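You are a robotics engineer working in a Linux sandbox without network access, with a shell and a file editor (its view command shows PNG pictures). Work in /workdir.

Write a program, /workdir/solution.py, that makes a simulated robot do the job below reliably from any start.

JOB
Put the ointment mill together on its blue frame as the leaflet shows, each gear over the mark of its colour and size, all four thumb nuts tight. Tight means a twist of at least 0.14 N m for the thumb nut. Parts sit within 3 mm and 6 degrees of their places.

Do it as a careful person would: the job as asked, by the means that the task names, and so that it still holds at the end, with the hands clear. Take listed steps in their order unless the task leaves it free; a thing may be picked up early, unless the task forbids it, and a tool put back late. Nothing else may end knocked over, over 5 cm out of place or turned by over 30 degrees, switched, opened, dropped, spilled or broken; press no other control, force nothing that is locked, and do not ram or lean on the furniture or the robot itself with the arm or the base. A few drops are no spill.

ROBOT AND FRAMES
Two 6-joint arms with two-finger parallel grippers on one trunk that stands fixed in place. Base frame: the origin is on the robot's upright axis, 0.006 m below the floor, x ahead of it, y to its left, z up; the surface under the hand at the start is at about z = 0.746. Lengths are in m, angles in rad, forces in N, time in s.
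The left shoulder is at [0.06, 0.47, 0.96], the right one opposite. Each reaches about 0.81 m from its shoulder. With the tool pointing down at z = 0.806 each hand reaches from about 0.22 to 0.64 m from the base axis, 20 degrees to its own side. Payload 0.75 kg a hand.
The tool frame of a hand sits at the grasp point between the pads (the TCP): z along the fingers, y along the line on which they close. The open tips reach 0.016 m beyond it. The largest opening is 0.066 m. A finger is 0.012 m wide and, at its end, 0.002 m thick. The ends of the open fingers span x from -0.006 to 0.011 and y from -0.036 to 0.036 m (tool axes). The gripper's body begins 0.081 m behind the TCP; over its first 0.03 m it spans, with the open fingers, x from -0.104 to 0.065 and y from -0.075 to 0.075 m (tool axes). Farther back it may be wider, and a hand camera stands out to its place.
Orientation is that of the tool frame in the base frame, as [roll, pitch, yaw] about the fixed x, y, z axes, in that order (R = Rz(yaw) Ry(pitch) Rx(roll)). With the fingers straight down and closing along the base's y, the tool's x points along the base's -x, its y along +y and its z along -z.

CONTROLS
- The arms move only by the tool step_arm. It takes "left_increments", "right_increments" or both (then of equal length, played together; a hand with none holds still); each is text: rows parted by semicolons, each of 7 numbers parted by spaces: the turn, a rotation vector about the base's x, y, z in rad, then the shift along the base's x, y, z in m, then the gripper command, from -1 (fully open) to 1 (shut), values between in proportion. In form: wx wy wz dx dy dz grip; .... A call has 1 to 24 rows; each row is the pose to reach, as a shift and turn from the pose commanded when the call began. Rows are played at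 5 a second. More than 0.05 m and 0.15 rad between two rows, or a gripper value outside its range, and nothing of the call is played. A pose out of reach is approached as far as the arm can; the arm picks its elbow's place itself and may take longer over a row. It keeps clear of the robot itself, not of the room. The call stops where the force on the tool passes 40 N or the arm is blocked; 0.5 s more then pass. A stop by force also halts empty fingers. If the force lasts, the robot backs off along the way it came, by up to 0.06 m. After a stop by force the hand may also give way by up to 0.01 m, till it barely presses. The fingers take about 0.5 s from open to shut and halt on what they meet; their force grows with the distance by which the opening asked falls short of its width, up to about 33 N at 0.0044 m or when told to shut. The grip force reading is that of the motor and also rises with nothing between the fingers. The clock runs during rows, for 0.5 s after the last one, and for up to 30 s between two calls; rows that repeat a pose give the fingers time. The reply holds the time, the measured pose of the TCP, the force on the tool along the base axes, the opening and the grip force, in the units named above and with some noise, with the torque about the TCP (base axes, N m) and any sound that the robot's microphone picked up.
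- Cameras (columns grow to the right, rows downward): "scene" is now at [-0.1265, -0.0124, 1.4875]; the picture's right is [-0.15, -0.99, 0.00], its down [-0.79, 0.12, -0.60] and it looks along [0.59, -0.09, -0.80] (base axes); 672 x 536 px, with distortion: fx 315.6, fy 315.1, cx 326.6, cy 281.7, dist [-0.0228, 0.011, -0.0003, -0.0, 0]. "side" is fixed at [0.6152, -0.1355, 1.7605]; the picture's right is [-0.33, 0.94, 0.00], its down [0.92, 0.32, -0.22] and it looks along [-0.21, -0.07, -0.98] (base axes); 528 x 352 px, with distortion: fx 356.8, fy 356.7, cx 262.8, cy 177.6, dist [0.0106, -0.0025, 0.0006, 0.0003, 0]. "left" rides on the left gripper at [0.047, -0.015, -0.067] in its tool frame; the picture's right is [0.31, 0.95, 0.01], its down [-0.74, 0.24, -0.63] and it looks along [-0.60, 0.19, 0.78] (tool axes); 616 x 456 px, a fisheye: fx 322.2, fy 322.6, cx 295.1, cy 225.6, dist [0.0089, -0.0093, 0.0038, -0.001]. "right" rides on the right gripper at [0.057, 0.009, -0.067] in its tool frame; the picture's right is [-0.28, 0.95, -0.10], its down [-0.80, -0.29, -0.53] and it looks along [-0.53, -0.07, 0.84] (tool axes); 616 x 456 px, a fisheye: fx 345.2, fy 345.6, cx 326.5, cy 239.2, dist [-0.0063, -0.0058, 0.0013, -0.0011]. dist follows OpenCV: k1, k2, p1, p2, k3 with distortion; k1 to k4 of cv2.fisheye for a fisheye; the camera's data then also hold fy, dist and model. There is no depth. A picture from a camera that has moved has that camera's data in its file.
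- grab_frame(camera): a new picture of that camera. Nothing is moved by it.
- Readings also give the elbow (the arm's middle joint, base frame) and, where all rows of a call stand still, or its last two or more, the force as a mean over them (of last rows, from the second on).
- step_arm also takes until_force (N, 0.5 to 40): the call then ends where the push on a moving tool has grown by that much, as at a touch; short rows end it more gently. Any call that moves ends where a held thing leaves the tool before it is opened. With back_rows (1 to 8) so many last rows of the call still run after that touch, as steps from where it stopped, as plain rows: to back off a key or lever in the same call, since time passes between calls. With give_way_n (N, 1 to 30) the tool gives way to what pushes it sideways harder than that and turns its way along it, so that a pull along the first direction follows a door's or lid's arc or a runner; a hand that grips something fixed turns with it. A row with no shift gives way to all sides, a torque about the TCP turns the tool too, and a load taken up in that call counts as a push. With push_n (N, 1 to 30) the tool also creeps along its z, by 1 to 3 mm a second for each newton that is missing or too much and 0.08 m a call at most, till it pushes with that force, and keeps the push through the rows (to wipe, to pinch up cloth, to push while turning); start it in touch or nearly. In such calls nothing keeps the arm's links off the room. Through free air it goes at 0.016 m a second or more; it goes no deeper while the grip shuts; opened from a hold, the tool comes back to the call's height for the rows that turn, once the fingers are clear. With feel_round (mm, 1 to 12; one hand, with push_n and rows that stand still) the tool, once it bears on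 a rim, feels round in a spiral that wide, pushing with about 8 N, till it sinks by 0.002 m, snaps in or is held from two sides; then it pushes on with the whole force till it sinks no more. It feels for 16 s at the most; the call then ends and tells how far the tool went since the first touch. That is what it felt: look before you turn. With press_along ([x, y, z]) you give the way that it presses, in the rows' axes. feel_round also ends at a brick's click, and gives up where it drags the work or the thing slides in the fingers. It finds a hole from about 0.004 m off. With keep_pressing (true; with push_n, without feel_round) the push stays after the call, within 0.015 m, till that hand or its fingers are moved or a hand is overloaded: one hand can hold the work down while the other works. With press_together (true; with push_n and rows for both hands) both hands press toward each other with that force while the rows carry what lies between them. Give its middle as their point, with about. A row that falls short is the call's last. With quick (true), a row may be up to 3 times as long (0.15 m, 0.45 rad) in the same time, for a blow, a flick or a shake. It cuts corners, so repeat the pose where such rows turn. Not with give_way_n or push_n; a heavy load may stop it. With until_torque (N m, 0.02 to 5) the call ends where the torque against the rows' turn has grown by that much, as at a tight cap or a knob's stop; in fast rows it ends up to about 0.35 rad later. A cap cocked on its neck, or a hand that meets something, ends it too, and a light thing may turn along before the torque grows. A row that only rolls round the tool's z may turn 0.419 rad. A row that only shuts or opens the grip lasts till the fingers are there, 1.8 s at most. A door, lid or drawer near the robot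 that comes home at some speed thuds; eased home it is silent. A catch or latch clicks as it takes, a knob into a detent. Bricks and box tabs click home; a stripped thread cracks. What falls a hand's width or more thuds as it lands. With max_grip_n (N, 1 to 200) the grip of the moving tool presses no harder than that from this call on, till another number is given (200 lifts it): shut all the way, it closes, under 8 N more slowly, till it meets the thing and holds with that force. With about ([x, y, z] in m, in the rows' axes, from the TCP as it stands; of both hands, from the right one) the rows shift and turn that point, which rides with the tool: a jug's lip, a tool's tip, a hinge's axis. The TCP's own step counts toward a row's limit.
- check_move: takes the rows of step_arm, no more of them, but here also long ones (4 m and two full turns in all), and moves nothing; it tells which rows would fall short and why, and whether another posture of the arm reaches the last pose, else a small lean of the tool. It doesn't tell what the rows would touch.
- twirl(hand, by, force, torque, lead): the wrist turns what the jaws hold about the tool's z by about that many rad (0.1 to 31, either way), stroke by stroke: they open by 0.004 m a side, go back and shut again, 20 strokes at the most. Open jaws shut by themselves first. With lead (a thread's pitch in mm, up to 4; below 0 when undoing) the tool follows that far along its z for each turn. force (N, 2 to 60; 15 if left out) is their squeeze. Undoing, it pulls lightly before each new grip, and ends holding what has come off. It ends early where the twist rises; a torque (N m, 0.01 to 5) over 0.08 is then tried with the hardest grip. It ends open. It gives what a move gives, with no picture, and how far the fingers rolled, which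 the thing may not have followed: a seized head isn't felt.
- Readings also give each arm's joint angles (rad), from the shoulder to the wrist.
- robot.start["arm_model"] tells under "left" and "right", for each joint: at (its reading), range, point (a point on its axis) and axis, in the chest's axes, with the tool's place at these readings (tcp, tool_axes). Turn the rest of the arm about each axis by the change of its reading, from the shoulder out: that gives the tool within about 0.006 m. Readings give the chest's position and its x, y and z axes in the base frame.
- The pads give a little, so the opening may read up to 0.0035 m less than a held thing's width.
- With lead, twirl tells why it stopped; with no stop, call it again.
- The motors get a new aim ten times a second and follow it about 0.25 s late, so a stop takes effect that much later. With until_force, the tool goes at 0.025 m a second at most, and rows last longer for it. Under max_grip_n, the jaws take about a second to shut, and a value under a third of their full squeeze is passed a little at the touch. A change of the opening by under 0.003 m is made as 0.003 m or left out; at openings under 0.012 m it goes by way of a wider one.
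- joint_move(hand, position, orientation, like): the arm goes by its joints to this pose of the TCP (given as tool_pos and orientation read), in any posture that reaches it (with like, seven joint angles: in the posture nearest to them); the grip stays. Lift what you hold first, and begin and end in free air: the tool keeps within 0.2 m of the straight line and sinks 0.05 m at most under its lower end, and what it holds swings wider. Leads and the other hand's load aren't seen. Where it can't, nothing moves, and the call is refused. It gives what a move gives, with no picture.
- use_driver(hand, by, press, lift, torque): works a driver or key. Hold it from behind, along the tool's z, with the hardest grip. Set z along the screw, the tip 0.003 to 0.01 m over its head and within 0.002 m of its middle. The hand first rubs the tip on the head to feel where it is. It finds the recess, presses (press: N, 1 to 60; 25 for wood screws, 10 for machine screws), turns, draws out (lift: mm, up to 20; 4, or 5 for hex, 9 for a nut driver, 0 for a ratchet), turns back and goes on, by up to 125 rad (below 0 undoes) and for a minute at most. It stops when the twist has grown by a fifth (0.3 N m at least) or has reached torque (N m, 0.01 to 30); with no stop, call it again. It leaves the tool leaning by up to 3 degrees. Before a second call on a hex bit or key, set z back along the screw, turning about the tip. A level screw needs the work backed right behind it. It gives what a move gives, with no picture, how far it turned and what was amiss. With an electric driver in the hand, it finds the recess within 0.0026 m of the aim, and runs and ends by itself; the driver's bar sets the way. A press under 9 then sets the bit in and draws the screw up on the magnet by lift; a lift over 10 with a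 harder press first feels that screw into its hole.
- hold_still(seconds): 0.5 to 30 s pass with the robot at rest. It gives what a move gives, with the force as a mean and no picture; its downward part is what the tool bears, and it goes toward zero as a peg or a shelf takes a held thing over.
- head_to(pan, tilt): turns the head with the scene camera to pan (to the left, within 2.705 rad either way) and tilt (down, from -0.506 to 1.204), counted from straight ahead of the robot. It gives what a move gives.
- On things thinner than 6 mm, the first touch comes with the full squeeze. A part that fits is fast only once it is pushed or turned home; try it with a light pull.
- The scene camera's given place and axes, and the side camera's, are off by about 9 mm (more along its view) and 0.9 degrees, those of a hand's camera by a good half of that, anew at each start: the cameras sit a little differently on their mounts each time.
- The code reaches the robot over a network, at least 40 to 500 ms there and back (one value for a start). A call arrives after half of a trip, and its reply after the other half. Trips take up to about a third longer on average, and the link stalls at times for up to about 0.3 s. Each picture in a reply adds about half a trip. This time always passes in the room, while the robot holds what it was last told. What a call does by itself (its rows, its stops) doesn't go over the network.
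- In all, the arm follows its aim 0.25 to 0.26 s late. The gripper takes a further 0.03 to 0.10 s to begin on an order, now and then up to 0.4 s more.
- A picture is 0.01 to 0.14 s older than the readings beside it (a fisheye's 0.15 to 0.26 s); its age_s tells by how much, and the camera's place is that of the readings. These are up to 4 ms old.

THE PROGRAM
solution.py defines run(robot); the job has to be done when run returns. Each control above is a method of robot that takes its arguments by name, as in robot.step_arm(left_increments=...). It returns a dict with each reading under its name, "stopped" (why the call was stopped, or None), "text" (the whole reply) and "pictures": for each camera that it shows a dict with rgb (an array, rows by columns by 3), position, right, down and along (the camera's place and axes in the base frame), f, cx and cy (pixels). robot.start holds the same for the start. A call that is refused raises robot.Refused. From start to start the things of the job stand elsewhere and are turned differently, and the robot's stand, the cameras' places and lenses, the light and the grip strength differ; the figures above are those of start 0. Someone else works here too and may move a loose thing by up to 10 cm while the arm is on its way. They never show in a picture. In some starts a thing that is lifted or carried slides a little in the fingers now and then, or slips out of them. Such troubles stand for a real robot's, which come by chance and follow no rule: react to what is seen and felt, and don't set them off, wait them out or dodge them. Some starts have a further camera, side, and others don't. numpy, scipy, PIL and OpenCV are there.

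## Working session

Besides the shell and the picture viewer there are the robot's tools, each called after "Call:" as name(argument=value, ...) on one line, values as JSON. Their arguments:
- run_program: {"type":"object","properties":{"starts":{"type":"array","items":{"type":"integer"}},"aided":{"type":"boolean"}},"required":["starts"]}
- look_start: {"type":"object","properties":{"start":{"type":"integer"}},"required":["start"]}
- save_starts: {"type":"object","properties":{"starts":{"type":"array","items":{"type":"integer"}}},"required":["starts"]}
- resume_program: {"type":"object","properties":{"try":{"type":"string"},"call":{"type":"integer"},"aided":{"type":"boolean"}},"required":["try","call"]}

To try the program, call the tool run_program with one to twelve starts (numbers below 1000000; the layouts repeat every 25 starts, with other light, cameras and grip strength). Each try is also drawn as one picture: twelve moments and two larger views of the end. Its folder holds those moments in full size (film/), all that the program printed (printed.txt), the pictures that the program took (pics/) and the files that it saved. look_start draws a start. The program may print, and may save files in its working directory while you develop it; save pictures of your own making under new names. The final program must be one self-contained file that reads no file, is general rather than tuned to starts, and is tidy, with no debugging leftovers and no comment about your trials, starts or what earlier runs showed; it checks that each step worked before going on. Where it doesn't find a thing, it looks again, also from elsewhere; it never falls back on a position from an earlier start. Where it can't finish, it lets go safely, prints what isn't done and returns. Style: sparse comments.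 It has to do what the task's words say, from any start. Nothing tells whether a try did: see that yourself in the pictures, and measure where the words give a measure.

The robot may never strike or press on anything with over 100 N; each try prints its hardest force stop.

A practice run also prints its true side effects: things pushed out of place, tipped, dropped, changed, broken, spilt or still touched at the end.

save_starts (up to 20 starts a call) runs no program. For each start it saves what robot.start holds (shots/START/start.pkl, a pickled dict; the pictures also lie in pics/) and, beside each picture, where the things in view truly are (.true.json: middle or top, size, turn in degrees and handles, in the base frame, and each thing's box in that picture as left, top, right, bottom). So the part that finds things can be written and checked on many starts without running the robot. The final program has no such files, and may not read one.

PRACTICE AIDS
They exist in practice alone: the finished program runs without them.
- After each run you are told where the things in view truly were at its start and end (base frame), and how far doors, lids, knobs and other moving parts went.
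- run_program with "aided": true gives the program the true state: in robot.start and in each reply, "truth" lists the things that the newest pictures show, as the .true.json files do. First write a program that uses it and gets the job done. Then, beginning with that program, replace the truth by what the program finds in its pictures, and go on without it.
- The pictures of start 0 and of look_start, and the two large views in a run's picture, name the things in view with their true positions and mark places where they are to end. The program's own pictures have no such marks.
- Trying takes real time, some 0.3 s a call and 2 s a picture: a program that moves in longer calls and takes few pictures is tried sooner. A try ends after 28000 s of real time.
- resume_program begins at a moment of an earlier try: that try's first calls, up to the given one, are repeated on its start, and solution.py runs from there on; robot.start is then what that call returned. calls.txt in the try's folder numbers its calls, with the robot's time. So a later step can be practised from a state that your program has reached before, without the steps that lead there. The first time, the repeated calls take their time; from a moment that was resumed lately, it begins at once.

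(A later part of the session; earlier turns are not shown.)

```bash
cd /workdir && cat src/a_geom.py src/b_shape.py src/c_models.py
```

```text
"""Assembles the ointment mill: fits 3D models of the parts to the pictures and steers each part home by sight."""
import copy
import itertools
from collections import namedtuple

import cv2
import numpy as np
from scipy.spatial import ConvexHull
from scipy.spatial.transform import Rotation

MM = 0.001
DEG = np.pi / 180
EX, EY, EZ = np.eye(3)
HANDS = ("left", "right")
OTHER = {"left": "right", "right": "left"}


class Trouble(Exception):
    """A step did not work."""


# ---------------------------------------------------------------- poses

def norm(v):
    return np.linalg.norm(v, axis=-1)


def unit(v):
    v = np.asarray(v, float)
    return v / np.maximum(norm(v), 1e-12)[..., None]


def capped(v, length):
    return v * min(1.0, length / max(norm(v), 1e-12))


def wrap(angle):
    return (angle + np.pi) % (2 * np.pi) - np.pi


def rot(vector):
    return cv2.Rodrigues(np.asarray(vector, float))[0]


def rotvec(R):
    return Rotation.from_matrix(R[:3, :3]).as_rotvec()


def pose(p=(0, 0, 0), R=None):
    T = np.eye(4)
    T[:3, 3] = p
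    if R is not None:
        T[:3, :3] = R
    return T


def flat_pose(x, y, z, yaw):
    return pose((x, y, z), rot(EZ * yaw))


def inv(T):
    return pose(-T[:3, :3].T @ T[:3, 3], T[:3, :3].T)


def apply(T, points):
    return np.asarray(points, float) @ T[:3, :3].T + T[:3, 3]


def shifted(T, d):
    return pose(T[:3, 3] + d, T[:3, :3])


def nudged(T, step):
    return pose(T[:3, 3] + step[:3], rot(step[3:]) @ T[:3, :3])


def turned(T, vector, point):
    R = rot(vector)
    return pose(point + R @ (T[:3, 3] - point), R @ T[:3, :3])


def gap(A, B):
    """The shift and turn that take pose B to pose A."""
    return np.r_[A[:3, 3] - B[:3, 3], rotvec(A[:3, :3] @ B[:3, :3].T)]


def line(A, B, spacing):
    """Poses from A, which is left out, to B."""
    step = gap(B, A)
    count = int(max(norm(step[:3]) / spacing, norm(step[3:]) / 0.1)) + 1
    return [nudged(A, step * (i + 1) / count) for i in range(count)]


def yaw_of(T):
    return np.arctan2(T[1, 0] - T[0, 1], T[0, 0] + T[1, 1])


def tilt_of(T):
    return np.arccos(np.clip(T[2, 2], -1, 1))


def swing(a, b):
    """The shortest turn from direction a to direction b."""
    axis = np.cross(a, b)
    if norm(axis) < 1e-9:
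        return np.zeros(3) if a @ b > 0 else np.pi * unit(np.cross(a, np.eye(3)[np.argmin(abs(a))]))
    return unit(axis) * np.arctan2(norm(axis), a @ b)


# ---------------------------------------------------------------- shapes

PAINTS = ("blue", "yellow", "red", "green", "brass", "black", "white", "steel")


class Shape:
    """A solid made of convex pieces (given in mm), sampled along the edges that a camera can see."""

    def __init__(self, spacing=3.0, creases=0.5):
        self.spacing, self.creases = spacing, creases
        self.pieces, self.planes, self.paints, self.rows, self.wire = [], [], [], [], []

    def _sample(self, centres, tangents, n1=0.0, n2=0.0, radius=0.0, side=0.0, piece=-1, weight=1.0):
        rows = np.zeros((len(centres), 16))
        rows[:, 0:3], rows[:, 3:6], rows[:, 6:9], rows[:, 9:12] = centres, tangents, n1, n2
        rows[:, 12:] = radius, side, piece, weight
        self.rows.append(rows)

    def _between(self, a, b, spacing=None):
        count = max(1, round(norm(b - a) / (spacing or self.spacing)))
        return a + (np.arange(count)[:, None] + 0.5) / count * (b - a)

    def _spokes(self, axis, radius, count=None):
        count = count or max(12, round(2 * np.pi * radius / self.spacing))
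        u = unit(np.cross(axis, np.eye(3)[np.argmin(abs(axis))]))
        angle = np.arange(count)[:, None] * 2 * np.pi / count
        return np.cos(angle) * u + np.sin(angle) * np.cross(axis, u)

    def solid(self, corners, paint):
        hull = ConvexHull(corners)
        self.pieces.append(hull.points[hull.vertices])
        self.planes.append(np.unique(hull.equations.round(5), axis=0))
        self.paints.append(paint)
        edges = [(*hull.points[np.intersect1d(hull.simplices[i], hull.simplices[j])], *hull.equations[[i, j], :3])
                 for i, neighbours in enumerate(hull.neighbors) for j in neighbours[neighbours > i]
                 if hull.equations[i, :3] @ hull.equations[j, :3] < 0.97]
        self.wire += [self.pieces[-1]] + [self._between(a, b, 5.0) for a, b, _, _ in edges]
        return edges

    def block(self, corners, paint, bevel=0.0):
        for a, b, n1, n2 in self.solid(np.array(corners, float), paint):
            if norm(b - a) > 3.1:
                centres = self._between(a, b) - bevel * (n1 + n2) / (1 + n1 @ n2)
                self._sample(centres, unit(b - a), n1, n2, bevel, piece=len(self.pieces) - 1)

    def box(self, xs, ys, zs, paint, bevel=0.0):
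        self.block(list(itertools.product(xs, ys, zs)), paint, bevel)

    def prism(self, xs, outline, paint, bevel=0.0):
        self.block([(x, y, z) for x in xs for y, z in outline], paint, bevel)

    def drum(self, a, b, radius, paint, bevel=0.0, weight=1.0, rims=(True, True)):
        a, b = np.array(a, float), np.array(b, float)
        axis = unit(b - a)
        rim = radius * self._spokes(axis, radius, 16 if radius > 8 else 8)
        self.solid(np.vstack([a + rim, b + rim]), paint)
        piece = len(self.pieces) - 1
        for side in (-1, 1):
            self._sample(self._between(a + bevel * axis, b - bevel * axis), axis, radius=radius, side=side,
                         piece=piece, weight=weight)
        spokes = self._spokes(axis, radius)
        for end, out, wanted in zip((a, b), (-axis, axis), rims):
            if wanted:
                self._sample(end - bevel * out + (radius - bevel) * spokes, np.cross(axis, spokes), spokes, out,
                             bevel, piece=piece, weight=weight)

    def ring(self, centre, axis, radius, weight=1.0):
        spokes = self._spokes(axis, radius)
        self._sample(np.array(centre) + radius * spokes, np.cross(axis, spokes), axis, axis, weight=weight)

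    def patch(self, xs, ys, z):
        corners = np.array([(xs[0], ys[0], z), (xs[1], ys[0], z), (xs[1], ys[1], z), (xs[0], ys[1], z)], float)
        for a, b in zip(corners, np.roll(corners, 1, 0)):
            self._sample(self._between(a, b), unit(b - a), EZ, EZ)

    def finish(self, folds=1):
        """`folds` tells how often the shape looks about the same in a turn about its z."""
        self.folds = folds
        self.first = np.cumsum([0] + [len(p) for p in self.planes[:-1]])
        self.faces = np.vstack(self.planes) * [1, 1, 1, MM]
        self.pieces = [p * MM for p in self.pieces]
        self.corners = np.vstack(self.pieces)
        self.corners = self.corners[ConvexHull(self.corners).vertices]
        self.middle = (self.corners.min(0) + self.corners.max(0)) / 2
        self.half = self.corners.max(0) - self.middle
        self.reach = norm(self.corners - self.middle).max()
        rows = np.vstack(self.rows)
        rows[:, [0, 1, 2, 12]] *= MM
        rows = rows[self._is_crease(rows)]
        self.centre, self.tangent, self.n1, self.n2 = (rows[:, i:i + 3] for i in (0, 3, 6, 9))
        self.radius, self.side, self.piece, self.weight = rows[:, 12:].T
        wire = np.vstack(self.wire) * MM
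        self.wire = wire[self.distance(wire) > -0.2 * MM]
        self.inside = self._inside()
        return self

    def _inside(self):
        """Points inside the pieces, a fair share of them for each paint."""
        rng, points = np.random.default_rng(0), []
        sizes = np.array([np.prod(np.sort(np.ptp(piece, axis=0))[1:]) for piece in self.pieces])
        for paint in sorted(set(self.paints)):
            chance = sizes * (np.array(self.paints) == paint)
            for i in rng.choice(len(sizes), round(6 + 30 * chance.sum() / sizes.sum()), p=chance / chance.sum()):
                points.append(rng.dirichlet(np.full(len(self.pieces[i]), 3 / len(self.pieces[i]))) @ self.pieces[i])
        return np.array(points)

    def _is_crease(self, rows):
        """False for edges that lie inside the solid or in a flat joint between two pieces."""
        n1, n2 = rows[:, 6:9], rows[:, 9:12]
        corner = rows[:, :3] + rows[:, 12:13] * (n1 + n2) / (1 + (n1 * n2).sum(1, keepdims=True))
        across = np.cross(rows[:, 3:6], n1)
        filled = sum((self.distance(corner + 0.1 * MM * (np.cos(a) * n1 + np.sin(a) * across)) < 0).astype(int)
                     for a in (np.arange(24) + 0.5) * np.pi / 12)
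        return (rows[:, 13] != 0) | (rows[:, 14] < 0) | ((filled != 12) & (filled < 23))

    def distance(self, points):
        """About how far points lie outside the solid (below 0 inside)."""
        height = points @ self.faces[:, :3].T + self.faces[:, 3]
        return np.maximum.reduceat(height, self.first, axis=1).min(1)

    def crossings(self, eye, points, grow):
        """For each point and piece, where the line from the eye enters the piece (0 to 1, or infinity)."""
        start = self.faces[:, :3] @ eye + self.faces[:, 3] - grow
        rate = (points - eye) @ self.faces[:, :3].T
        rate[abs(rate) < 1e-12] = 1e-12
        t = -start / rate
        enter = np.maximum.reduceat(np.where(rate < 0, t, 0), self.first, axis=1)
        leave = np.minimum.reduceat(np.where(rate > 0, t, 1), self.first, axis=1)
        return np.where(np.maximum(enter, 0) < np.minimum(leave, 1), enter, np.inf)

    def surface(self, eye):
        """Points of the surface seen from the eye, and the number of each one's paint."""
        enter = self.crossings(eye, self.inside, 0.1 * MM)
        paints = np.array([PAINTS.index(paint) for paint in self.paints])
        return eye + enter.min(1, keepdims=True) * (self.inside - eye), paints[enter.argmin(1)]

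    def outline(self, eye):
        """The edge points seen from the eye: places, tangents and weights."""
        sight = eye - self.centre
        sight -= (sight * self.tangent).sum(1, keepdims=True) * self.tangent
        lean = np.minimum(self.radius / np.maximum(norm(sight), 1e-9), 1)[:, None]
        sight = unit(sight)
        front1, front2 = (sight * self.n1).sum(1), (sight * self.n2).sum(1)
        bisector = unit(self.n1 + self.n2)
        out = np.cross(self.tangent, sight)
        out *= np.where(self.side != 0, self.side, np.sign((out * bisector).sum(1)))[:, None]
        out = out * np.sqrt(1 - lean ** 2) + sight * lean
        contour = (self.side != 0) | (front1 * front2 < 0)
        points = self.centre + self.radius[:, None] * np.where(contour[:, None], out, bisector)
        weight = self.weight * np.where(contour | (self.piece < 0), 1, self.creases)
        seen = np.flatnonzero(((contour & (lean[:, 0] < 0.9)) | (np.minimum(front1, front2) > 0.1)) & (weight > 0))
        hidden = np.isfinite(self.crossings(eye, points[seen] + 0.6 * MM * sight[seen], -0.4 * MM))
        hidden &= self.piece[seen, None] != np.arange(len(self.pieces))
        seen = seen[~hidden.any(1)]
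        return points[seen], self.tangent[seen], weight[seen]


# ---------------------------------------------------------------- the kit (mm; x right, y to the rear, z up)

def frame_shape():
    s = Shape(4.0)
    s.box((-102, 102), (-119, 119), (0, 12), "blue", 1.2)
    s.box((-53.5, 53.5), (89, 108.7), (12, 57.7), "blue", 0.9)
    teeth = ((-47, -17.6), (5.6, 19.4), (42.6, 56.4), (79.6, 108.7))
    for side in (-1, 1):
        xs = (53.5 * side, 70.2 * side)
        s.box(xs, (-47, 108.7), (12, 70), "blue", 0.9)
        for i, (a, b) in enumerate(teeth):
            s.prism(xs, [(a, 70), (b, 70), (a, 86), (b, 86), (a + 2 * (i > 0), 88.1), (b - 2 * (i < 3), 88.1)],
                    "blue", 0.9)
        for end in (-1, 1):
            s.drum((62 * side, 31 + 69 * end, 88), (62 * side, 31 + 69 * end, 134), 2.9, "steel", 0.8)
            s.drum((87 * side, 31 + 74 * end, 12), (87 * side, 31 + 74 * end, 22), 3, "steel", 0.8)
        s.drum((12 * side, -43, 12), (12 * side, -43, 22), 3, "steel", 0.8)
        s.patch((73.8 * side, 96.3 * side), (-34.3, 96.1), 12.2)
    for side, y, half in ((1, -6, 12), (1, 31, 20.8), (-1, 31, 11), (-1, 68, 22)):
        s.patch((76.2 * side, 93.9 * side), (y - half, y + half), 12.2)
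    s.patch((-97.3, -34.8), (-107.6, -87.1), 12.2)
    s.ring((0, -87.4, 16.6), EZ, 26.4)
    s.ring((0, -87.4, 16.6), EZ, 28.8, 0.5)
    return s.finish()


def roller_shape(red, green):
    s = Shape()
    s.drum((-52.2, 0, 0), (52.2, 0, 0), 18.1, "white", 1.8)
    for side, radius, paint in ((-1, red, "red"), (1, green, "green")):
        s.box((54.3 * side, 69.9 * side), (-10.9, 10.9), (-12.2, 12.2), "brass", 0.3)
        s.box((54.6 * side, 69.7 * side), (-5.9, 5.9), (12.2, 30), "brass", 0.3)
        if radius:
            s.drum((78 * side, 0, 0), (86 * side, 0, 0), radius, paint, weight=0.5)
    return s.finish()


def cradle_shape():
    s = Shape(5.0)
    s.box((-72, 72), (-90, 90), (0, 6), "brass")
    for side in (-1, 1):
        s.box((54 * side, 70 * side), (-88, 88), (6, 24), "brass")
    return s.finish(2)


def bar_shape():
    s = Shape()
    s.box((-9, 9), (-80, 80), (0, 11.9), "steel", 0.3)
    s.drum((0, 18.5, 11.9), (0, 18.5, 21), 2.6, "steel", 0.8)
    for y in (-69, 69):
        s.ring((0, y, 11.9), EZ, 3.2, 1.5)
    return s.finish(2)


def guard_shape():
    s = Shape(4.0)
    s.box((7.8, 11), (-66, 66), (0, 98), "yellow", 1)
    s.box((-11, 11), (-82, 82), (98, 101), "yellow", 1)
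    for end in (-1, 1):
        s.box((-11, 11), (66 * end, 82 * end), (0, 98), "yellow", 1)
    s.box((3.2, 8.8), (-21.7, 21.7), (101, 121), "yellow", 1)
    return s.finish(2)


def hopper_shape():
    s = Shape()
    corners = ((1, 1), (1, -1), (-1, -1), (-1, 1))
    for i in range(4):
        s.block([(a * (x - wall), b * (y - wall), z) for a, b in (corners[i], corners[i - 1])
                 for x, y, z in ((44, 8.1, 0), (50, 23, 42)) for wall in (0, 2.1)], "steel")
    for side in (-1, 1):
        s.box((46.2 * side, 71 * side), (-9.8, 9.8), (18.2, 21.5), "steel")
        s.ring((62 * side, 0, 21.5), EZ, 3.6)
    return s.finish(2)


def chute_shape():
    s = Shape()
    s.box((-21.9, 21.9), (-8.8, 8.8), (0, 42.5), "black", 0.5)
    ends = ((18.6, -28, 41), (48.6, 16, 61.3))
    s.block([(side * x, y, z - d) for x, y, z in ends for side in (-1, 1) for d in (0, 3.3)], "steel")
    for side in (-1, 1):
        s.block([(side * (x - w), y, z + d) for x, y, z in ends for w in (0, 2.6) for d in (0, 11.9)], "steel")
    return s.finish()


def pot_shape():
    s = Shape()
    s.drum((0, 0, 0), (0, 0, 32.1), 25, "steel")
    s.ring((0, 0, 32.1), EZ, 22.2)
    return s.finish(99)


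def nut_shape():
    s = Shape(2.0)
    s.drum((0, 0, 5), (0, 0, 16.2), 13, "black", 2.2)
    s.drum((0, 0, 0), (0, 0, 5), 7.4, "black", rims=(True, False))
    s.ring((0, 0, 16.2), EZ, 2.9)
    s.ring((0, 0, 0), -EZ, 2.9)
    return s.finish(99)


# ---------------------------------------------------------------- the hand (mm, tool axes)

WEDGE = np.array([(-1.5, 0, 15.7), (8.4, 0, 15.7), (8.4, 1.6, 15.7), (-1.5, 1.6, 15.7),
                  (-14.3, 3.4, -21.6), (16, 3.4, -21.6), (16, 17.5, -21.6), (-14.3, 17.5, -21.6)])


def finger_shape(side):
    s = Shape(1.5, creases=0.0)
    knee = [(x, y, -44) for x in (-22, 22) for y in (5.3, 27)]
    root = [(x, y, z) for x, z in ((-24, -50), (30, -49), (34, -58), (-24, -81), (28, -81)) for y in (5.3, 34)]
    for corners in (WEDGE, np.vstack([WEDGE[4:], knee]), np.vstack([knee, root])):
        s.block(corners * [1, side, 1], "black")
    s.finish()
    s.weight = s.weight * (s.centre[:, 2] > -20 * MM)
    return s


def palm_shape():
    s = Shape(8.0)
    s.box((-32, 32), (-75, 75), (-108, -81), "black")
    s.box((-106, -32), (-26, 26), (-142, -93), "black")
    s.box((32, 70), (-30, 30), (-100, -62), "black")
    s.box((-35, 35), (-35, 35), (-230, -108), "black")
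    return s.finish()


def link_shape():
    s = Shape(20.0)
    s.box((-32, 32), (-32, 32), (-320, 0), "black")
    return s.finish()


def stand_shape():
    s = Shape(200.0)
    s.box((0, 172), (-500, 500), (740, 835), "black")
    return s.finish()


TIP = WEDGE[:2].mean(0) * MM
FINGERS = {side: finger_shape(side) for side in (-1, 1)}
PALM, LINK, STAND = palm_shape(), link_shape(), stand_shape()


# ---------------------------------------------------------------- how each part is held and where it goes

Grasp = namedtuple("Grasp", "R point back width play cost")


class Kind:
    """A sort of part. It fits its place in `turns` attitudes, meets it `entry` above it and comes in by `gate`."""

    def __init__(self, name, shape, holds, turns=1, entry=0, gate=(0, 0, 0)):
        self.name, self.shape, self.grasps, self.turns = name, shape, list(holds), turns
        self.entry, self.gate = entry * MM, np.array(gate) * MM


def grasps(point, across, into, width, play, leans, cost=0.0, tip=TIP):
    """Holds with the fingertips down to `point`, closing along `across` and leaning about that line."""
    for lean, flip in itertools.product(np.array(leans) * DEG, (1, -1)):
        y, z = flip * across, rot(across * lean) @ into
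        R = np.c_[np.cross(y, z), y, z]
        yield Grasp(R, np.array(point) * MM, R @ tip + into * 5 * MM * abs(np.sin(lean)), width * MM, play * MM, cost)


def roller_grasps():
    for x, roll in itertools.product((-15, 0, 15), range(-42, 43, 7)):
        R = rot(EX * roll * DEG)
        yield from grasps(x * EX - 7 * R[:, 2], R[:, 1], -R[:, 2], 36.2, 9, range(-40, 41, 10), abs(x) / 30)


def round_grasps(height, width, play, tip):
    for yaw in range(0, 180, 20):
        yield from grasps(EZ * height, rot(EZ * yaw * DEG) @ EX, -EZ, width, play, range(-40, 41, 10), tip=tip)


def chute_grasps():
    for side, along in itertools.product((-1, 1), (0.35, 0.5, 0.65)):
        point = (side * (17.3 + 30 * along), -28 + 44 * along, 44.5 + 20.3 * along)
        yield from grasps(point, unit((44, -30 * side, 0)), -EZ, 2.2, 14, range(-40, 41, 10), 2 * (0.65 - along))


def line_grasps(points, across, width, play, costs):
    return [grasp for point, cost in zip(points, costs)
            for grasp in grasps(point, across, -EZ, width, play, range(-56, 57, 8), cost)]


def roller_kind(name, red, green):
    return Kind(name, roller_shape(red, green), roller_grasps(), 1, 24, (0, 0, 38))


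FRAME = Kind("frame", frame_shape(), line_grasps([(x, -31, 58) for x in (-62, 62)], EX, 16.7, 22, (0, 0)))
DRIVE = roller_kind("drive roller", 12.9, 22.7)
FEED = roller_kind("feed roller", 24.2, 0)
OUTLET = roller_kind("outlet roller", 0, 14.2)
POT = Kind("pot", pot_shape(), round_grasps(15, 50, 16, TIP), 18, 5, (0, -3, 20))
CHUTE = Kind("chute", chute_shape(), chute_grasps(), 1, 10, (0, -4, 26))
GUARD = Kind("guard", guard_shape(), line_grasps([(6, 0, 104)], EX, 5.6, 20, [0]), 1, 10, (12, 0, 26))
BAR = Kind("clamp bar", bar_shape(), line_grasps([(0, y, 2.5) for y in (0, -20, 20)], EX, 18, 12, (0, 1, 1)), 1, 22,
           (0, 0, 38))
NUT = Kind("thumb nut", nut_shape(), round_grasps(3, 26, 14, TIP * EZ), 18, 10, (0, 0, 25))
HOPPER = Kind("hopper", hopper_shape(), line_grasps([(0, 0, 27)], EY, 46, 18, [0]), 2, 9, (0, 0, 32))
ROLLERS = (DRIVE, FEED, OUTLET)
CRADLE, CRADLE_HEIGHT = cradle_shape(), 36 * MM

# The leaflet's steps: a part, and its place on the frame (x, y, z in mm, turn in degrees).
STEPS = [(DRIVE, (0, 31, 82, 0)), (FEED, (0, 68, 82, 0)), (OUTLET, (0, -6, 82, 0)),
         (POT, (0, -87.4, 12, 0)), (CHUTE, (0, -43, 12, 0)),
         (GUARD, (-87, 31, 12, 180)), (GUARD, (87, 31, 12, 0)),
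         (BAR, (-62, 31, 112, 0)), (BAR, (62, 31, 112, 0)),
         *[(NUT, (x, y, 124, 0)) for y in (100, -38) for x in (62, -62)],
         (HOPPER, (0, 49.5, 105.7, 0))]
```

```bash
cd /workdir && cat src/d_belief.py src/e_view.py src/f_fit.py
```

```text
# ---------------------------------------------------------------- what is known, and how well

class Numbers:
    """Unknowns that add up."""

    def __init__(self, value):
        self.value = np.array(value, float)

    def nudge(self, step):
        self.value = self.value + step


class Offset(Numbers):
    """An unknown pose; its error is a shift and a turn in its own axes."""

    def nudge(self, step):
        self.value = self.value @ pose(step[:3], rot(step[3:]))


def twist_matrix(T):
    """Takes a shift and turn in the axes of T to the motion about the base's origin."""
    R = T[:3, :3]
    return np.block([[R, np.cross(T[:3, 3], R.T).T], [np.zeros((3, 3)), R]])


class Node:
    """A pose that hangs on its parent's."""

    def __init__(self, parent, offset):
        self.parent = parent
        self.offset = offset if isinstance(offset, Offset) else Offset(offset)

    @property
    def T(self):
        return self.offset.value if self.parent is None else self.parent.T @ self.offset.value

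    def twists(self):
        return [(self.offset, twist_matrix(self.T))] + (self.parent.twists() if self.parent else [])

    def hang(self, parent, T):
        self.parent, self.offset.value = parent, inv(parent.T) @ T


class Solid:
    """A shape at a fixed pose."""

    def __init__(self, shape, T, scale=1.0):
        self.shape, self.T, self.scale = shape, T, scale
        self.middle = self.world(shape.middle)

    def local(self, points):
        return (points - self.T[:3, 3]) @ self.T[:3, :3] / self.scale

    def world(self, points):
        return apply(self.T, np.asarray(points) * self.scale)

    def hides(self, eye, points, grow):
        eye, points = self.local(eye), self.local(points)
        near = norm(np.cross(unit(points - eye), self.shape.middle - eye)) < self.shape.reach + grow
        if near.any():
            near[near] = np.isfinite(self.shape.crossings(eye, points[near], grow)).any(1)
        return near

    def distance(self, points, enough):
        """How near the points come, or `enough` where all are farther off."""
        points = self.local(points)
        near = (abs(points - self.shape.middle) < self.shape.half + enough).all(1)
        return min(enough, self.shape.distance(points[near]).min()) if near.any() else enough

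    def clearance(self, other, enough):
        if norm(self.middle - other.middle) > self.shape.reach + other.shape.reach + enough:
            return enough
        return min(a.distance(b.world(b.shape.wire), enough) for a, b in ((self, other), (other, self)))


class Body(Node):
    """A thing whose pose is being estimated."""

    def __init__(self, name, shape, parent, offset, scale=None):
        super().__init__(parent, offset)
        self.name, self.shape, self.scale = name, shape, scale or Numbers([1.0])

    def solid(self, T=None):
        return Solid(self.shape, self.T if T is None else T, self.scale.value[0])


class Belief:
    """The joint covariance of all unknowns."""

    def __init__(self):
        self.owners, self.cov = [], np.zeros((0, 0))

    def slot(self, unknown):
        return np.array([i for i, owner in enumerate(self.owners) if owner is unknown], int)

    def drop(self, unknown):
        keep = [i for i, owner in enumerate(self.owners) if owner is not unknown]
        self.owners, self.cov = [self.owners[i] for i in keep], self.cov[np.ix_(keep, keep)]

    def fix(self, unknown):
        """Takes an unknown's value as certain."""
        slot = self.slot(unknown)
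        self.cov = self.cov - self.cov[:, slot] @ np.linalg.pinv(self.cov[np.ix_(slot, slot)], 1e-9) @ self.cov[slot]
        self.drop(unknown)

    def loosen(self, unknown, spread):
        """Adds independent errors, given as standard deviations or as the columns of a matrix."""
        spread = np.diag(spread) if np.ndim(spread) == 1 else spread
        if unknown not in self.owners:
            self.owners = self.owners + [unknown] * len(spread)
        self.cov = np.pad(self.cov, (0, len(self.owners) - len(self.cov)))
        self.cov[np.ix_(self.slot(unknown), self.slot(unknown))] += spread @ spread.T

    def start(self, unknown, spread):
        self.drop(unknown)
        self.loosen(unknown, spread)

    def pass_on(self, old, keep, spread):
        """A new offset that keeps a share of the old one, which stays as it is from now on."""
        new = Offset(nudged(np.eye(4), keep * gap(old.value, np.eye(4))))
        factor = np.array([keep if owner is old else 1.0 for owner in self.owners])
        self.owners = [new if owner is old else owner for owner in self.owners]
        self.cov = self.cov * np.outer(factor, factor)
        self.loosen(new, np.sqrt(1 - keep ** 2) * spread)
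        return new

    def matrix(self, terms):
        result = np.zeros((len(terms[0][1]), len(self.owners)))
        for unknown, block in terms:
            if unknown in self.owners:
                result[:, self.slot(unknown)] += block
        return result

    def root(self):
        values, vectors = np.linalg.eigh(self.cov)
        return vectors * np.sqrt(np.maximum(values, 0))

    def nudge(self, step):
        for unknown in dict.fromkeys(self.owners):
            unknown.nudge(step[self.slot(unknown)])

    def snapshot(self):
        return self.owners, self.cov, {unknown: unknown.value for unknown in self.owners}

    def restore(self, snapshot):
        self.owners, self.cov, values = snapshot
        for unknown, value in values.items():
            unknown.value = value


# ---------------------------------------------------------------- pictures

BINS = 8
# For each paint, the range of hue, saturation and brightness against the room's white.
COLOURS = (((185, 0.2, 0), (228, 1, 9)), ((36, 0.38, 0.3), (62, 1, 9)), ((-20, 0.35, 0), (20, 1, 9)),
           ((95, 0.25, 0), (160, 1, 9)), ((20, 0.33, 0), (52, 1, 9)), ((-60, 0, 0), (300, 0.22, 0.6)),
           ((-60, 0, 0.6), (300, 0.2, 9)), ((-60, 0, 0), (300, 0.22, 9)))


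def camera_pose(picture):
    u, _, vt = np.linalg.svd(np.array([picture["right"], picture["down"], picture["along"]]).T)
    return pose(picture["position"], u @ vt)


def bin_of(normals):
    return np.rint(np.arctan2(normals[..., 1], normals[..., 0]) * BINS / np.pi).astype(int) % BINS


class View:
    """A picture with its lens, its camera and the parts of the robot that block it."""

    def __init__(self, picture, camera, blockers=()):
        self.camera, self.blockers, self.T = camera, list(blockers), camera.T
        self.rgb = np.ascontiguousarray(picture["rgb"], dtype=np.uint8)
        self.size = np.array(self.rgb.shape[1::-1])
        self.focal = np.array([picture["f"], picture.get("fy", picture["f"])])
        self.centre = np.array([picture["cx"], picture["cy"]])
        self.fisheye = picture.get("model") == "fisheye"
        self.dist = np.r_[picture.get("dist", ()), np.zeros(5)]
        self.image = cv2.GaussianBlur(np.sqrt(self.rgb.astype(np.float32) + 12) * 20, (0, 0), 0.6)
        self.free = np.zeros(self.rgb.shape[:2], np.uint8)
        self.free[3:-3, 3:-3] = 1
        if self.fisheye:
            rows, columns = np.indices(self.free.shape)
            self.free[np.hypot(columns - self.size[0] / 2, rows - self.size[1] / 2) > 0.44 * norm(self.size)] = 0
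        self.distances, self.paints = self._edge_distances(), self._paints()

    def _paints(self):
        smooth = cv2.GaussianBlur(self.rgb.astype(np.float32), (0, 0), 1) + 1
        pixels = smooth[::4, ::4].reshape(-1, 3)
        pixels = pixels[pixels.max(1) >= 0.7 * np.percentile(pixels.max(1), 90)]
        paleness = pixels.min(1) / pixels.max(1)
        hsv = cv2.cvtColor(smooth / np.median(pixels[paleness >= min(0.75, np.median(paleness))], 0), cv2.COLOR_RGB2HSV)
        hsv[..., 0] = (hsv[..., 0] + 60) % 360 - 60
        return np.array([cv2.inRange(hsv, np.array(low, float), np.array(high, float)) > 0 for low, high in COLOURS])

    def _edge_distances(self):
        """For each direction, how many pixels it is to the nearest edge that runs that way."""
        smooth = cv2.GaussianBlur(self.image, (0, 0), 0.6)
        dx, dy = cv2.Sobel(smooth, cv2.CV_32F, 1, 0), cv2.Sobel(smooth, cv2.CV_32F, 0, 1)
        channel = np.hypot(dx, dy).argmax(2)[..., None]
        dx, dy = (np.take_along_axis(d, channel, 2)[..., 0] for d in (dx, dy))
        low = max(14.0, 2.5 * np.percentile(np.hypot(dx, dy), 30))
        edges = cv2.Canny((4 * dx).astype(np.int16), (4 * dy).astype(np.int16), 4 * low, 8 * low, L2gradient=True) > 0
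        angle = np.arctan2(dy, dx)
        return np.array([cv2.distanceTransform(np.uint8(~edges | (abs(np.sin(angle - k * np.pi / BINS)) > 0.34)),
                                               cv2.DIST_L2, 3) for k in range(BINS)])

    def uncovered(self, solids):
        mask = self.free.copy()
        for solid in solids:
            for piece in solid.shape.pieces:
                corners = solid.world((piece[:, None] + piece[::2]).reshape(-1, 3) / 2)
                corners = corners[(corners - self.eye) @ self.T[:3, 2] > 0.01]
                if len(corners):
                    cv2.fillConvexPoly(mask, cv2.convexHull(np.rint(self.project(corners)).astype(np.int32)), 0)
        return cv2.erode(mask, np.ones((3, 3), np.uint8))

    def evidence(self, solids, width):
        """For each edge direction and each paint, what a pixel says for it where the solids don't explain it."""
        near = 1 / (1 + (self.distances / np.float32(width)) ** 2)
        edges = [layer - cv2.blur(layer, (int(10 * width) | 1,) * 2) for layer in near]
        return np.concatenate([edges, self.paints - np.float32(0.6)]) * self.uncovered(solids)

    def refresh(self):
        self.T = self.camera.T
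        return self

    def moved(self, T):
        """The same lens at another pose."""
        view = copy.copy(self)
        view.T = T
        return view

    @property
    def eye(self):
        return self.T[:3, 3]

    def _lens(self, points):
        x, y, z = np.moveaxis(points, -1, 0)
        k = self.dist
        if self.fisheye:
            r = np.maximum(np.hypot(x, y), 1e-9)
            angle = np.arctan2(r, z)
            a2 = np.minimum(angle * angle, 2)
            gain = angle * (1 + a2 * (k[0] + a2 * (k[1] + a2 * (k[2] + a2 * k[3])))) / r
            return np.stack([x * gain, y * gain], -1)
        x, y = x / np.maximum(z, 1e-3), y / np.maximum(z, 1e-3)
        r2 = np.minimum(x * x + y * y, 3)
        gain = 1 + r2 * (k[0] + r2 * (k[1] + r2 * k[4])) + 2 * k[2] * y + 2 * k[3] * x
        return np.stack([x * gain + k[3] * r2, y * gain + k[2] * r2], -1)

    def project(self, points):
        return self._lens((points - self.eye) @ self.T[:3, :3]) * self.focal + self.centre

    def rays(self, pixels):
        wanted = (np.asarray(pixels, float) - self.centre) / self.focal
        guess = wanted.copy()
        for _ in range(5):
            r = np.maximum(norm(guess), 1e-9)[..., None]
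            ray = np.concatenate([guess, r / np.tan(r) if self.fisheye else np.ones_like(r)], -1)
            guess = guess + wanted - self._lens(ray)
        return unit(ray) @ self.T[:3, :3].T

    def cell(self, pixels):
        index = np.clip(np.rint(pixels), 0, self.size - 1).astype(np.intp)
        return index[..., 1], index[..., 0]

    def shows(self, pixels):
        return self.free[self.cell(pixels)] > 0

    def sees(self, points, solids):
        keep = self.shows(self.project(points))
        for solid in solids:
            if keep.any():
                keep[keep] = ~solid.hides(self.eye, points[keep] + 2 * MM * unit(self.eye - points[keep]), 0.3 * MM)
        return keep

    def edges(self, solid, others=(), framed=True):
        """The visible edge points of a solid: places, normals in the picture and weights."""
        points, tangents, weights = solid.shape.outline(solid.local(self.eye))
        points, tangents = solid.world(points), tangents @ solid.T[:3, :3].T
        spread = norm(np.cross(unit(points - self.eye), tangents))
        keep = (spread > 0.2) & (self.sees(points, others) if framed else True)
        points, tangents = points[keep], tangents[keep]
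        along = unit(self.project(points + 1e-4 * tangents) - self.project(points))
        return points, along[:, ::-1] * [-1, 1], (weights * np.minimum(1, 1.5 * spread))[keep]

    def slopes(self, points, origin):
        """Pixels that each point moves for a shift, a turn about the base's origin and a growth from `origin`."""
        pixels = self.project(points)
        g = np.stack([self.project(points + 1e-5 * e) - pixels for e in np.eye(3)], 2) / 1e-5
        return np.concatenate([g, np.cross(points[:, None], g), g @ (points - origin)[..., None]], 2)

    def steps(self, pixels, normals, span, count=4):
        """Offsets and strengths (0 to 1) of the clearest changes of colour along each normal."""
        offsets = np.arange(-span - 1.5, span + 1.6, 0.5)
        line = pixels[:, None] + offsets[:, None] * normals[:, None]
        along = (normals[:, ::-1] * [1, -1])[:, None]
        profile = sum(cv2.remap(self.image, (line + d * along).astype(np.float32), None, cv2.INTER_CUBIC,
                                borderMode=cv2.BORDER_REPLICATE) for d in (-1.5, -0.5, 0.5, 1.5)) / 4
        change = norm(profile[:, 2:] - profile[:, :-2]) / np.sqrt(3)
        before, here, after = change[:, :-2], change[:, 1:-1], change[:, 2:]
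        nearby = cv2.dilate(change, np.ones((1, 11), np.uint8))[:, 1:-1]
        peak = (here > before) & (here >= after) & (here > 0.35 * nearby) & self.shows(line[:, 2:-2])
        place = offsets[2:-2] + 0.25 * (after - before) / np.maximum(2 * here - before - after, 1e-6)
        strength = np.where(peak, here, 0)
        best = np.argsort(-strength, 1)[:, :count]
        strength = np.take_along_axis(strength, best, 1)
        return np.where(strength > 0, np.take_along_axis(place, best, 1), 99), strength ** 2 / (strength ** 2 + 12)


# ---------------------------------------------------------------- fitting bodies to pictures

class Sighting:
    """The edges of one body in one view, and how they move with the unknowns."""

    def __init__(self, belief, root, view, body, others):
        solid = body.solid()
        hiding = [other.solid() for other in others + view.blockers if other is not body]
        points, self.normals, self.weights = view.refresh().edges(solid, hiding)
        self.view, self.pixels = view, view.project(points)
        self.slopes = view.slopes(points, solid.T[:3, 3])
        self.across = (self.slopes * self.normals[..., None]).sum(1)
        motion = belief.matrix(body.twists()) - belief.matrix(view.camera.twists())
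        self.motion = np.vstack([motion, belief.matrix([(body.scale, np.eye(1) / solid.scale)])]) @ root
        middle = points.mean(0) if len(points) else solid.middle
        blur = 0.1 * MM + 0.0005 * norm(middle - view.eye)
        floor = np.zeros((7, 7))
        floor[:6, :6] = twist_matrix(pose(middle)) * np.repeat([blur, blur / body.shape.reach], 3)
        floor[:, 6] = np.r_[solid.T[:3, 3] - middle, 0, 0, 0, 1] * blur / body.shape.reach
        self.floor = floor @ floor.T


def align(sightings, rng):
    """Searches the range that the belief allows for the step that lays the edges on those of the pictures."""
    picks = [rng.permutation(len(s.pixels))[:220] for s in sightings]
    moves = [(s.slopes[p] @ s.motion) for s, p in zip(sightings, picks)]
    stacked = np.concatenate(moves)
    _, sizes, axes = np.linalg.svd(stacked.reshape(-1, stacked.shape[2]), full_matrices=False)
    sizes = sizes / np.sqrt(len(stacked))
    axes, sizes = axes[sizes > 0.7], sizes[sizes > 0.7]
    if not len(sizes) or sizes[0] < 1.5:
        return np.zeros(stacked.shape[2])
    moves = [m @ axes.T for m in moves]

    def merit(steps, width):
        total = 0
        for s, p, m in zip(sightings, picks, moves):
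            cells = s.view.cell(s.pixels[p] + np.einsum("pak,nk->npa", m, steps, optimize=True))
            total = total + 1 / (1 + (s.view.distances[(bin_of(s.normals[p]), *cells)] / width) ** 2) @ s.weights[p]
        return total / len(stacked) - 0.004 * (steps ** 2).sum(1)

    steps = np.vstack([np.zeros(len(sizes)), 1.3 * rng.normal(size=(2500, len(sizes)))])
    for width in np.geomspace(max(2.0, sizes[0] / 4), 1.2, 7):
        best = steps[np.argsort(-merit(steps, width))[:40]]
        scatter = rng.normal(size=(800, len(sizes))) * np.minimum(0.6 * width / sizes, 0.6)
        steps = np.vstack([best, np.tile(best, (20, 1)) + scatter])
    return best[0] @ axes


def match(sightings, moved, span, widths):
    """Least squares on the nearest edges; gives the step, its information and the share of edges that agree."""
    found = [s.view.steps(s.pixels, s.normals, span) for s in sightings]
    own = [np.zeros(7) for _ in sightings]
    for width in np.repeat(widths, 2):
        information, pull, terms, shares = np.eye(len(moved)), -moved, [], []
        for s, (offsets, strengths), twist in zip(sightings, found, own):
            fits = strengths * np.exp(-0.5 * ((offsets - (s.across @ twist)[:, None]) / width) ** 2)
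            weights = s.weights * fits.max(1)
            weighted = s.across.T * weights * 0.3 / width ** 2
            h, c = weighted @ s.across, weighted @ offsets[np.arange(len(fits)), fits.argmax(1)]
            soften = np.linalg.inv(np.eye(7) + h @ s.floor)
            terms.append((soften @ h, soften @ c))
            information = information + s.motion.T @ terms[-1][0] @ s.motion
            pull = pull + s.motion.T @ terms[-1][1]
            shares.append(weights.sum())
        step = np.linalg.solve(information, pull)
        own = [s.motion @ step + s.floor @ (c - h @ s.motion @ step) for s, (h, c) in zip(sightings, terms)]
    return step, information, sum(shares) / sum(s.weights.sum() for s in sightings)


def fit(belief, pairs, others=(), search=True):
    """Updates the belief from (view, body) pairs; gives the share of edges that agree and how many there are."""
    root, moved = belief.root(), np.zeros(len(belief.owners))
    for span, widths in [(0, None)] * search + [(7, (3, 2, 1.4)), (4, (1.4, 1.0))]:
        sightings = [Sighting(belief, root, view, body, list(others)) for view, body in pairs]
        sightings = [s for s in sightings if s.weights.sum() > 8]
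        if not sightings:
            return 0.0, 0.0
        if widths is None:
            step = align(sightings, np.random.default_rng(0))
        else:
            step, information, share = match(sightings, moved, span, widths)
        belief.nudge(root @ step)
        moved = moved + step
    cov = root @ np.linalg.solve(information, root.T)
    belief.cov = (cov + cov.T) / 2
    return share, sum(s.weights.sum() for s in sightings)


def paint_share(views, body, others):
    """How well the colours agree, for the paint that agrees least."""
    solid, hits, counts = body.solid(), np.zeros(len(PAINTS)), np.zeros(len(PAINTS))
    for view in views:
        points, paints = body.shape.surface(solid.local(view.refresh().eye))
        points = solid.world(points)
        seen = view.sees(points, [other.solid() for other in others + view.blockers if other is not body])
        np.add.at(hits, paints, seen * view.paints[(paints, *view.cell(view.project(points)))])
        np.add.at(counts, paints, seen)
    return min(((hits + 2) / (counts + 2))[PAINTS.index(paint)] for paint in body.shape.paints
               if paint != "steel" or set(body.shape.paints) == {"steel"})


TILE, CELLS = 0.14, 29
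OFFSETS = np.array(list(itertools.product(np.linspace(-1, 1, CELLS), repeat=2)))
KNOTS = np.array(list(itertools.product((-1, 0, 1), (-1, 0, 1), (0,))))
BLEND = np.prod([np.where(k == 0, 1 - u * u, u * (u + k) / 2)
                 for u, k in zip(OFFSETS.T[..., None], KNOTS.T)], 0).astype(np.float32)


def tile_merit(view, evidence, solid):
    """How well the picture bears out the solid at each cell of the tile around it."""
    points, normals, weights = view.edges(solid, framed=False)
    every = slice(None, None, len(points) // 70 + 1)
    spots, paints = solid.shape.surface(solid.local(view.eye))
    points = np.vstack([points[every], solid.world(spots[::2])])
    layers = np.r_[bin_of(normals[every]), BINS + paints[::2]]
    weights = np.r_[weights[every] / weights[every].sum(), np.full(len(spots[::2]), 0.35 / len(spots[::2]))]
    knots = view.project(points + KNOTS[:, None] * TILE / 2).astype(np.float32) + np.float32(0.5)
    columns, rows = (np.clip(BLEND @ knots[..., i], 0, int(view.size[i]) - 1).astype(np.int32) for i in (0, 1))
    return evidence.take((layers * view.size[1] + rows) * view.size[0] + columns) @ weights.astype(np.float32)


def scan(views, body, rest, region, others):
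    """The poses on the table, turned from `rest` about the upright, at which the body shows best."""
    others = [other.solid() for other in others if other is not body]
    hiding = [others + [b.solid() for b in view.refresh().blockers] for view in views]
    arc = 2 * np.pi / body.shape.folds
    count = int(arc * norm(apply(rest, body.shape.corners)[:, :2]).max() / (7 * MM)) + 1
    wanted = [PAINTS.index(paint) for paint in set(body.shape.paints)]
    evidence, peaks = {}, []
    for x, y in itertools.product(*(np.arange(low + TILE / 2, high + TILE / 2 - MM, TILE) for low, high in region)):
        height = apply(rest, body.shape.middle)[2]
        probes = np.c_[OFFSETS[::4] * (TILE / 2 + 0.7 * body.shape.reach) + (x, y), np.full(len(OFFSETS[::4]), height)]
        seen = [view.sees(probes, solids) for view, solids in zip(views, hiding)]
        worth = [s.mean() ** 2 / max(0.3, norm(view.eye - (x, y, height))) for view, s in zip(views, seen)]
        chosen = [i for i in np.argsort(worth)[::-1][:3] if seen[i].mean() > 0.15]
        shown = [views[i].paints[(slice(None), *views[i].cell(views[i].project(probes[seen[i]])))] for i in chosen]
        if not chosen or not np.hstack(shown)[wanted].any(1).all():
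            continue
        for i in chosen:
            if i not in evidence:
                evidence[i] = views[i].evidence(hiding[i], np.clip(0.7 / (views[i].eye[2] - height), 1.2, 4))
        yaws = np.arange(count) * arc / count
        merits = np.array([np.mean([tile_merit(views[i], evidence[i], body.solid(flat_pose(x, y, 0, yaw) @ rest))
                                    for i in chosen], 0) for yaw in yaws])
        best = merits.max(0).reshape(CELLS, CELLS)
        for cell in np.flatnonzero(best == cv2.dilate(best, np.ones((5, 5), np.uint8))):
            T = flat_pose(*(OFFSETS[cell] * TILE / 2 + (x, y)), 0, yaws[merits[:, cell].argmax()]) @ rest
            peaks.append((best.flat[cell], T))
    return sorted(peaks, key=lambda peak: -peak[0])
```

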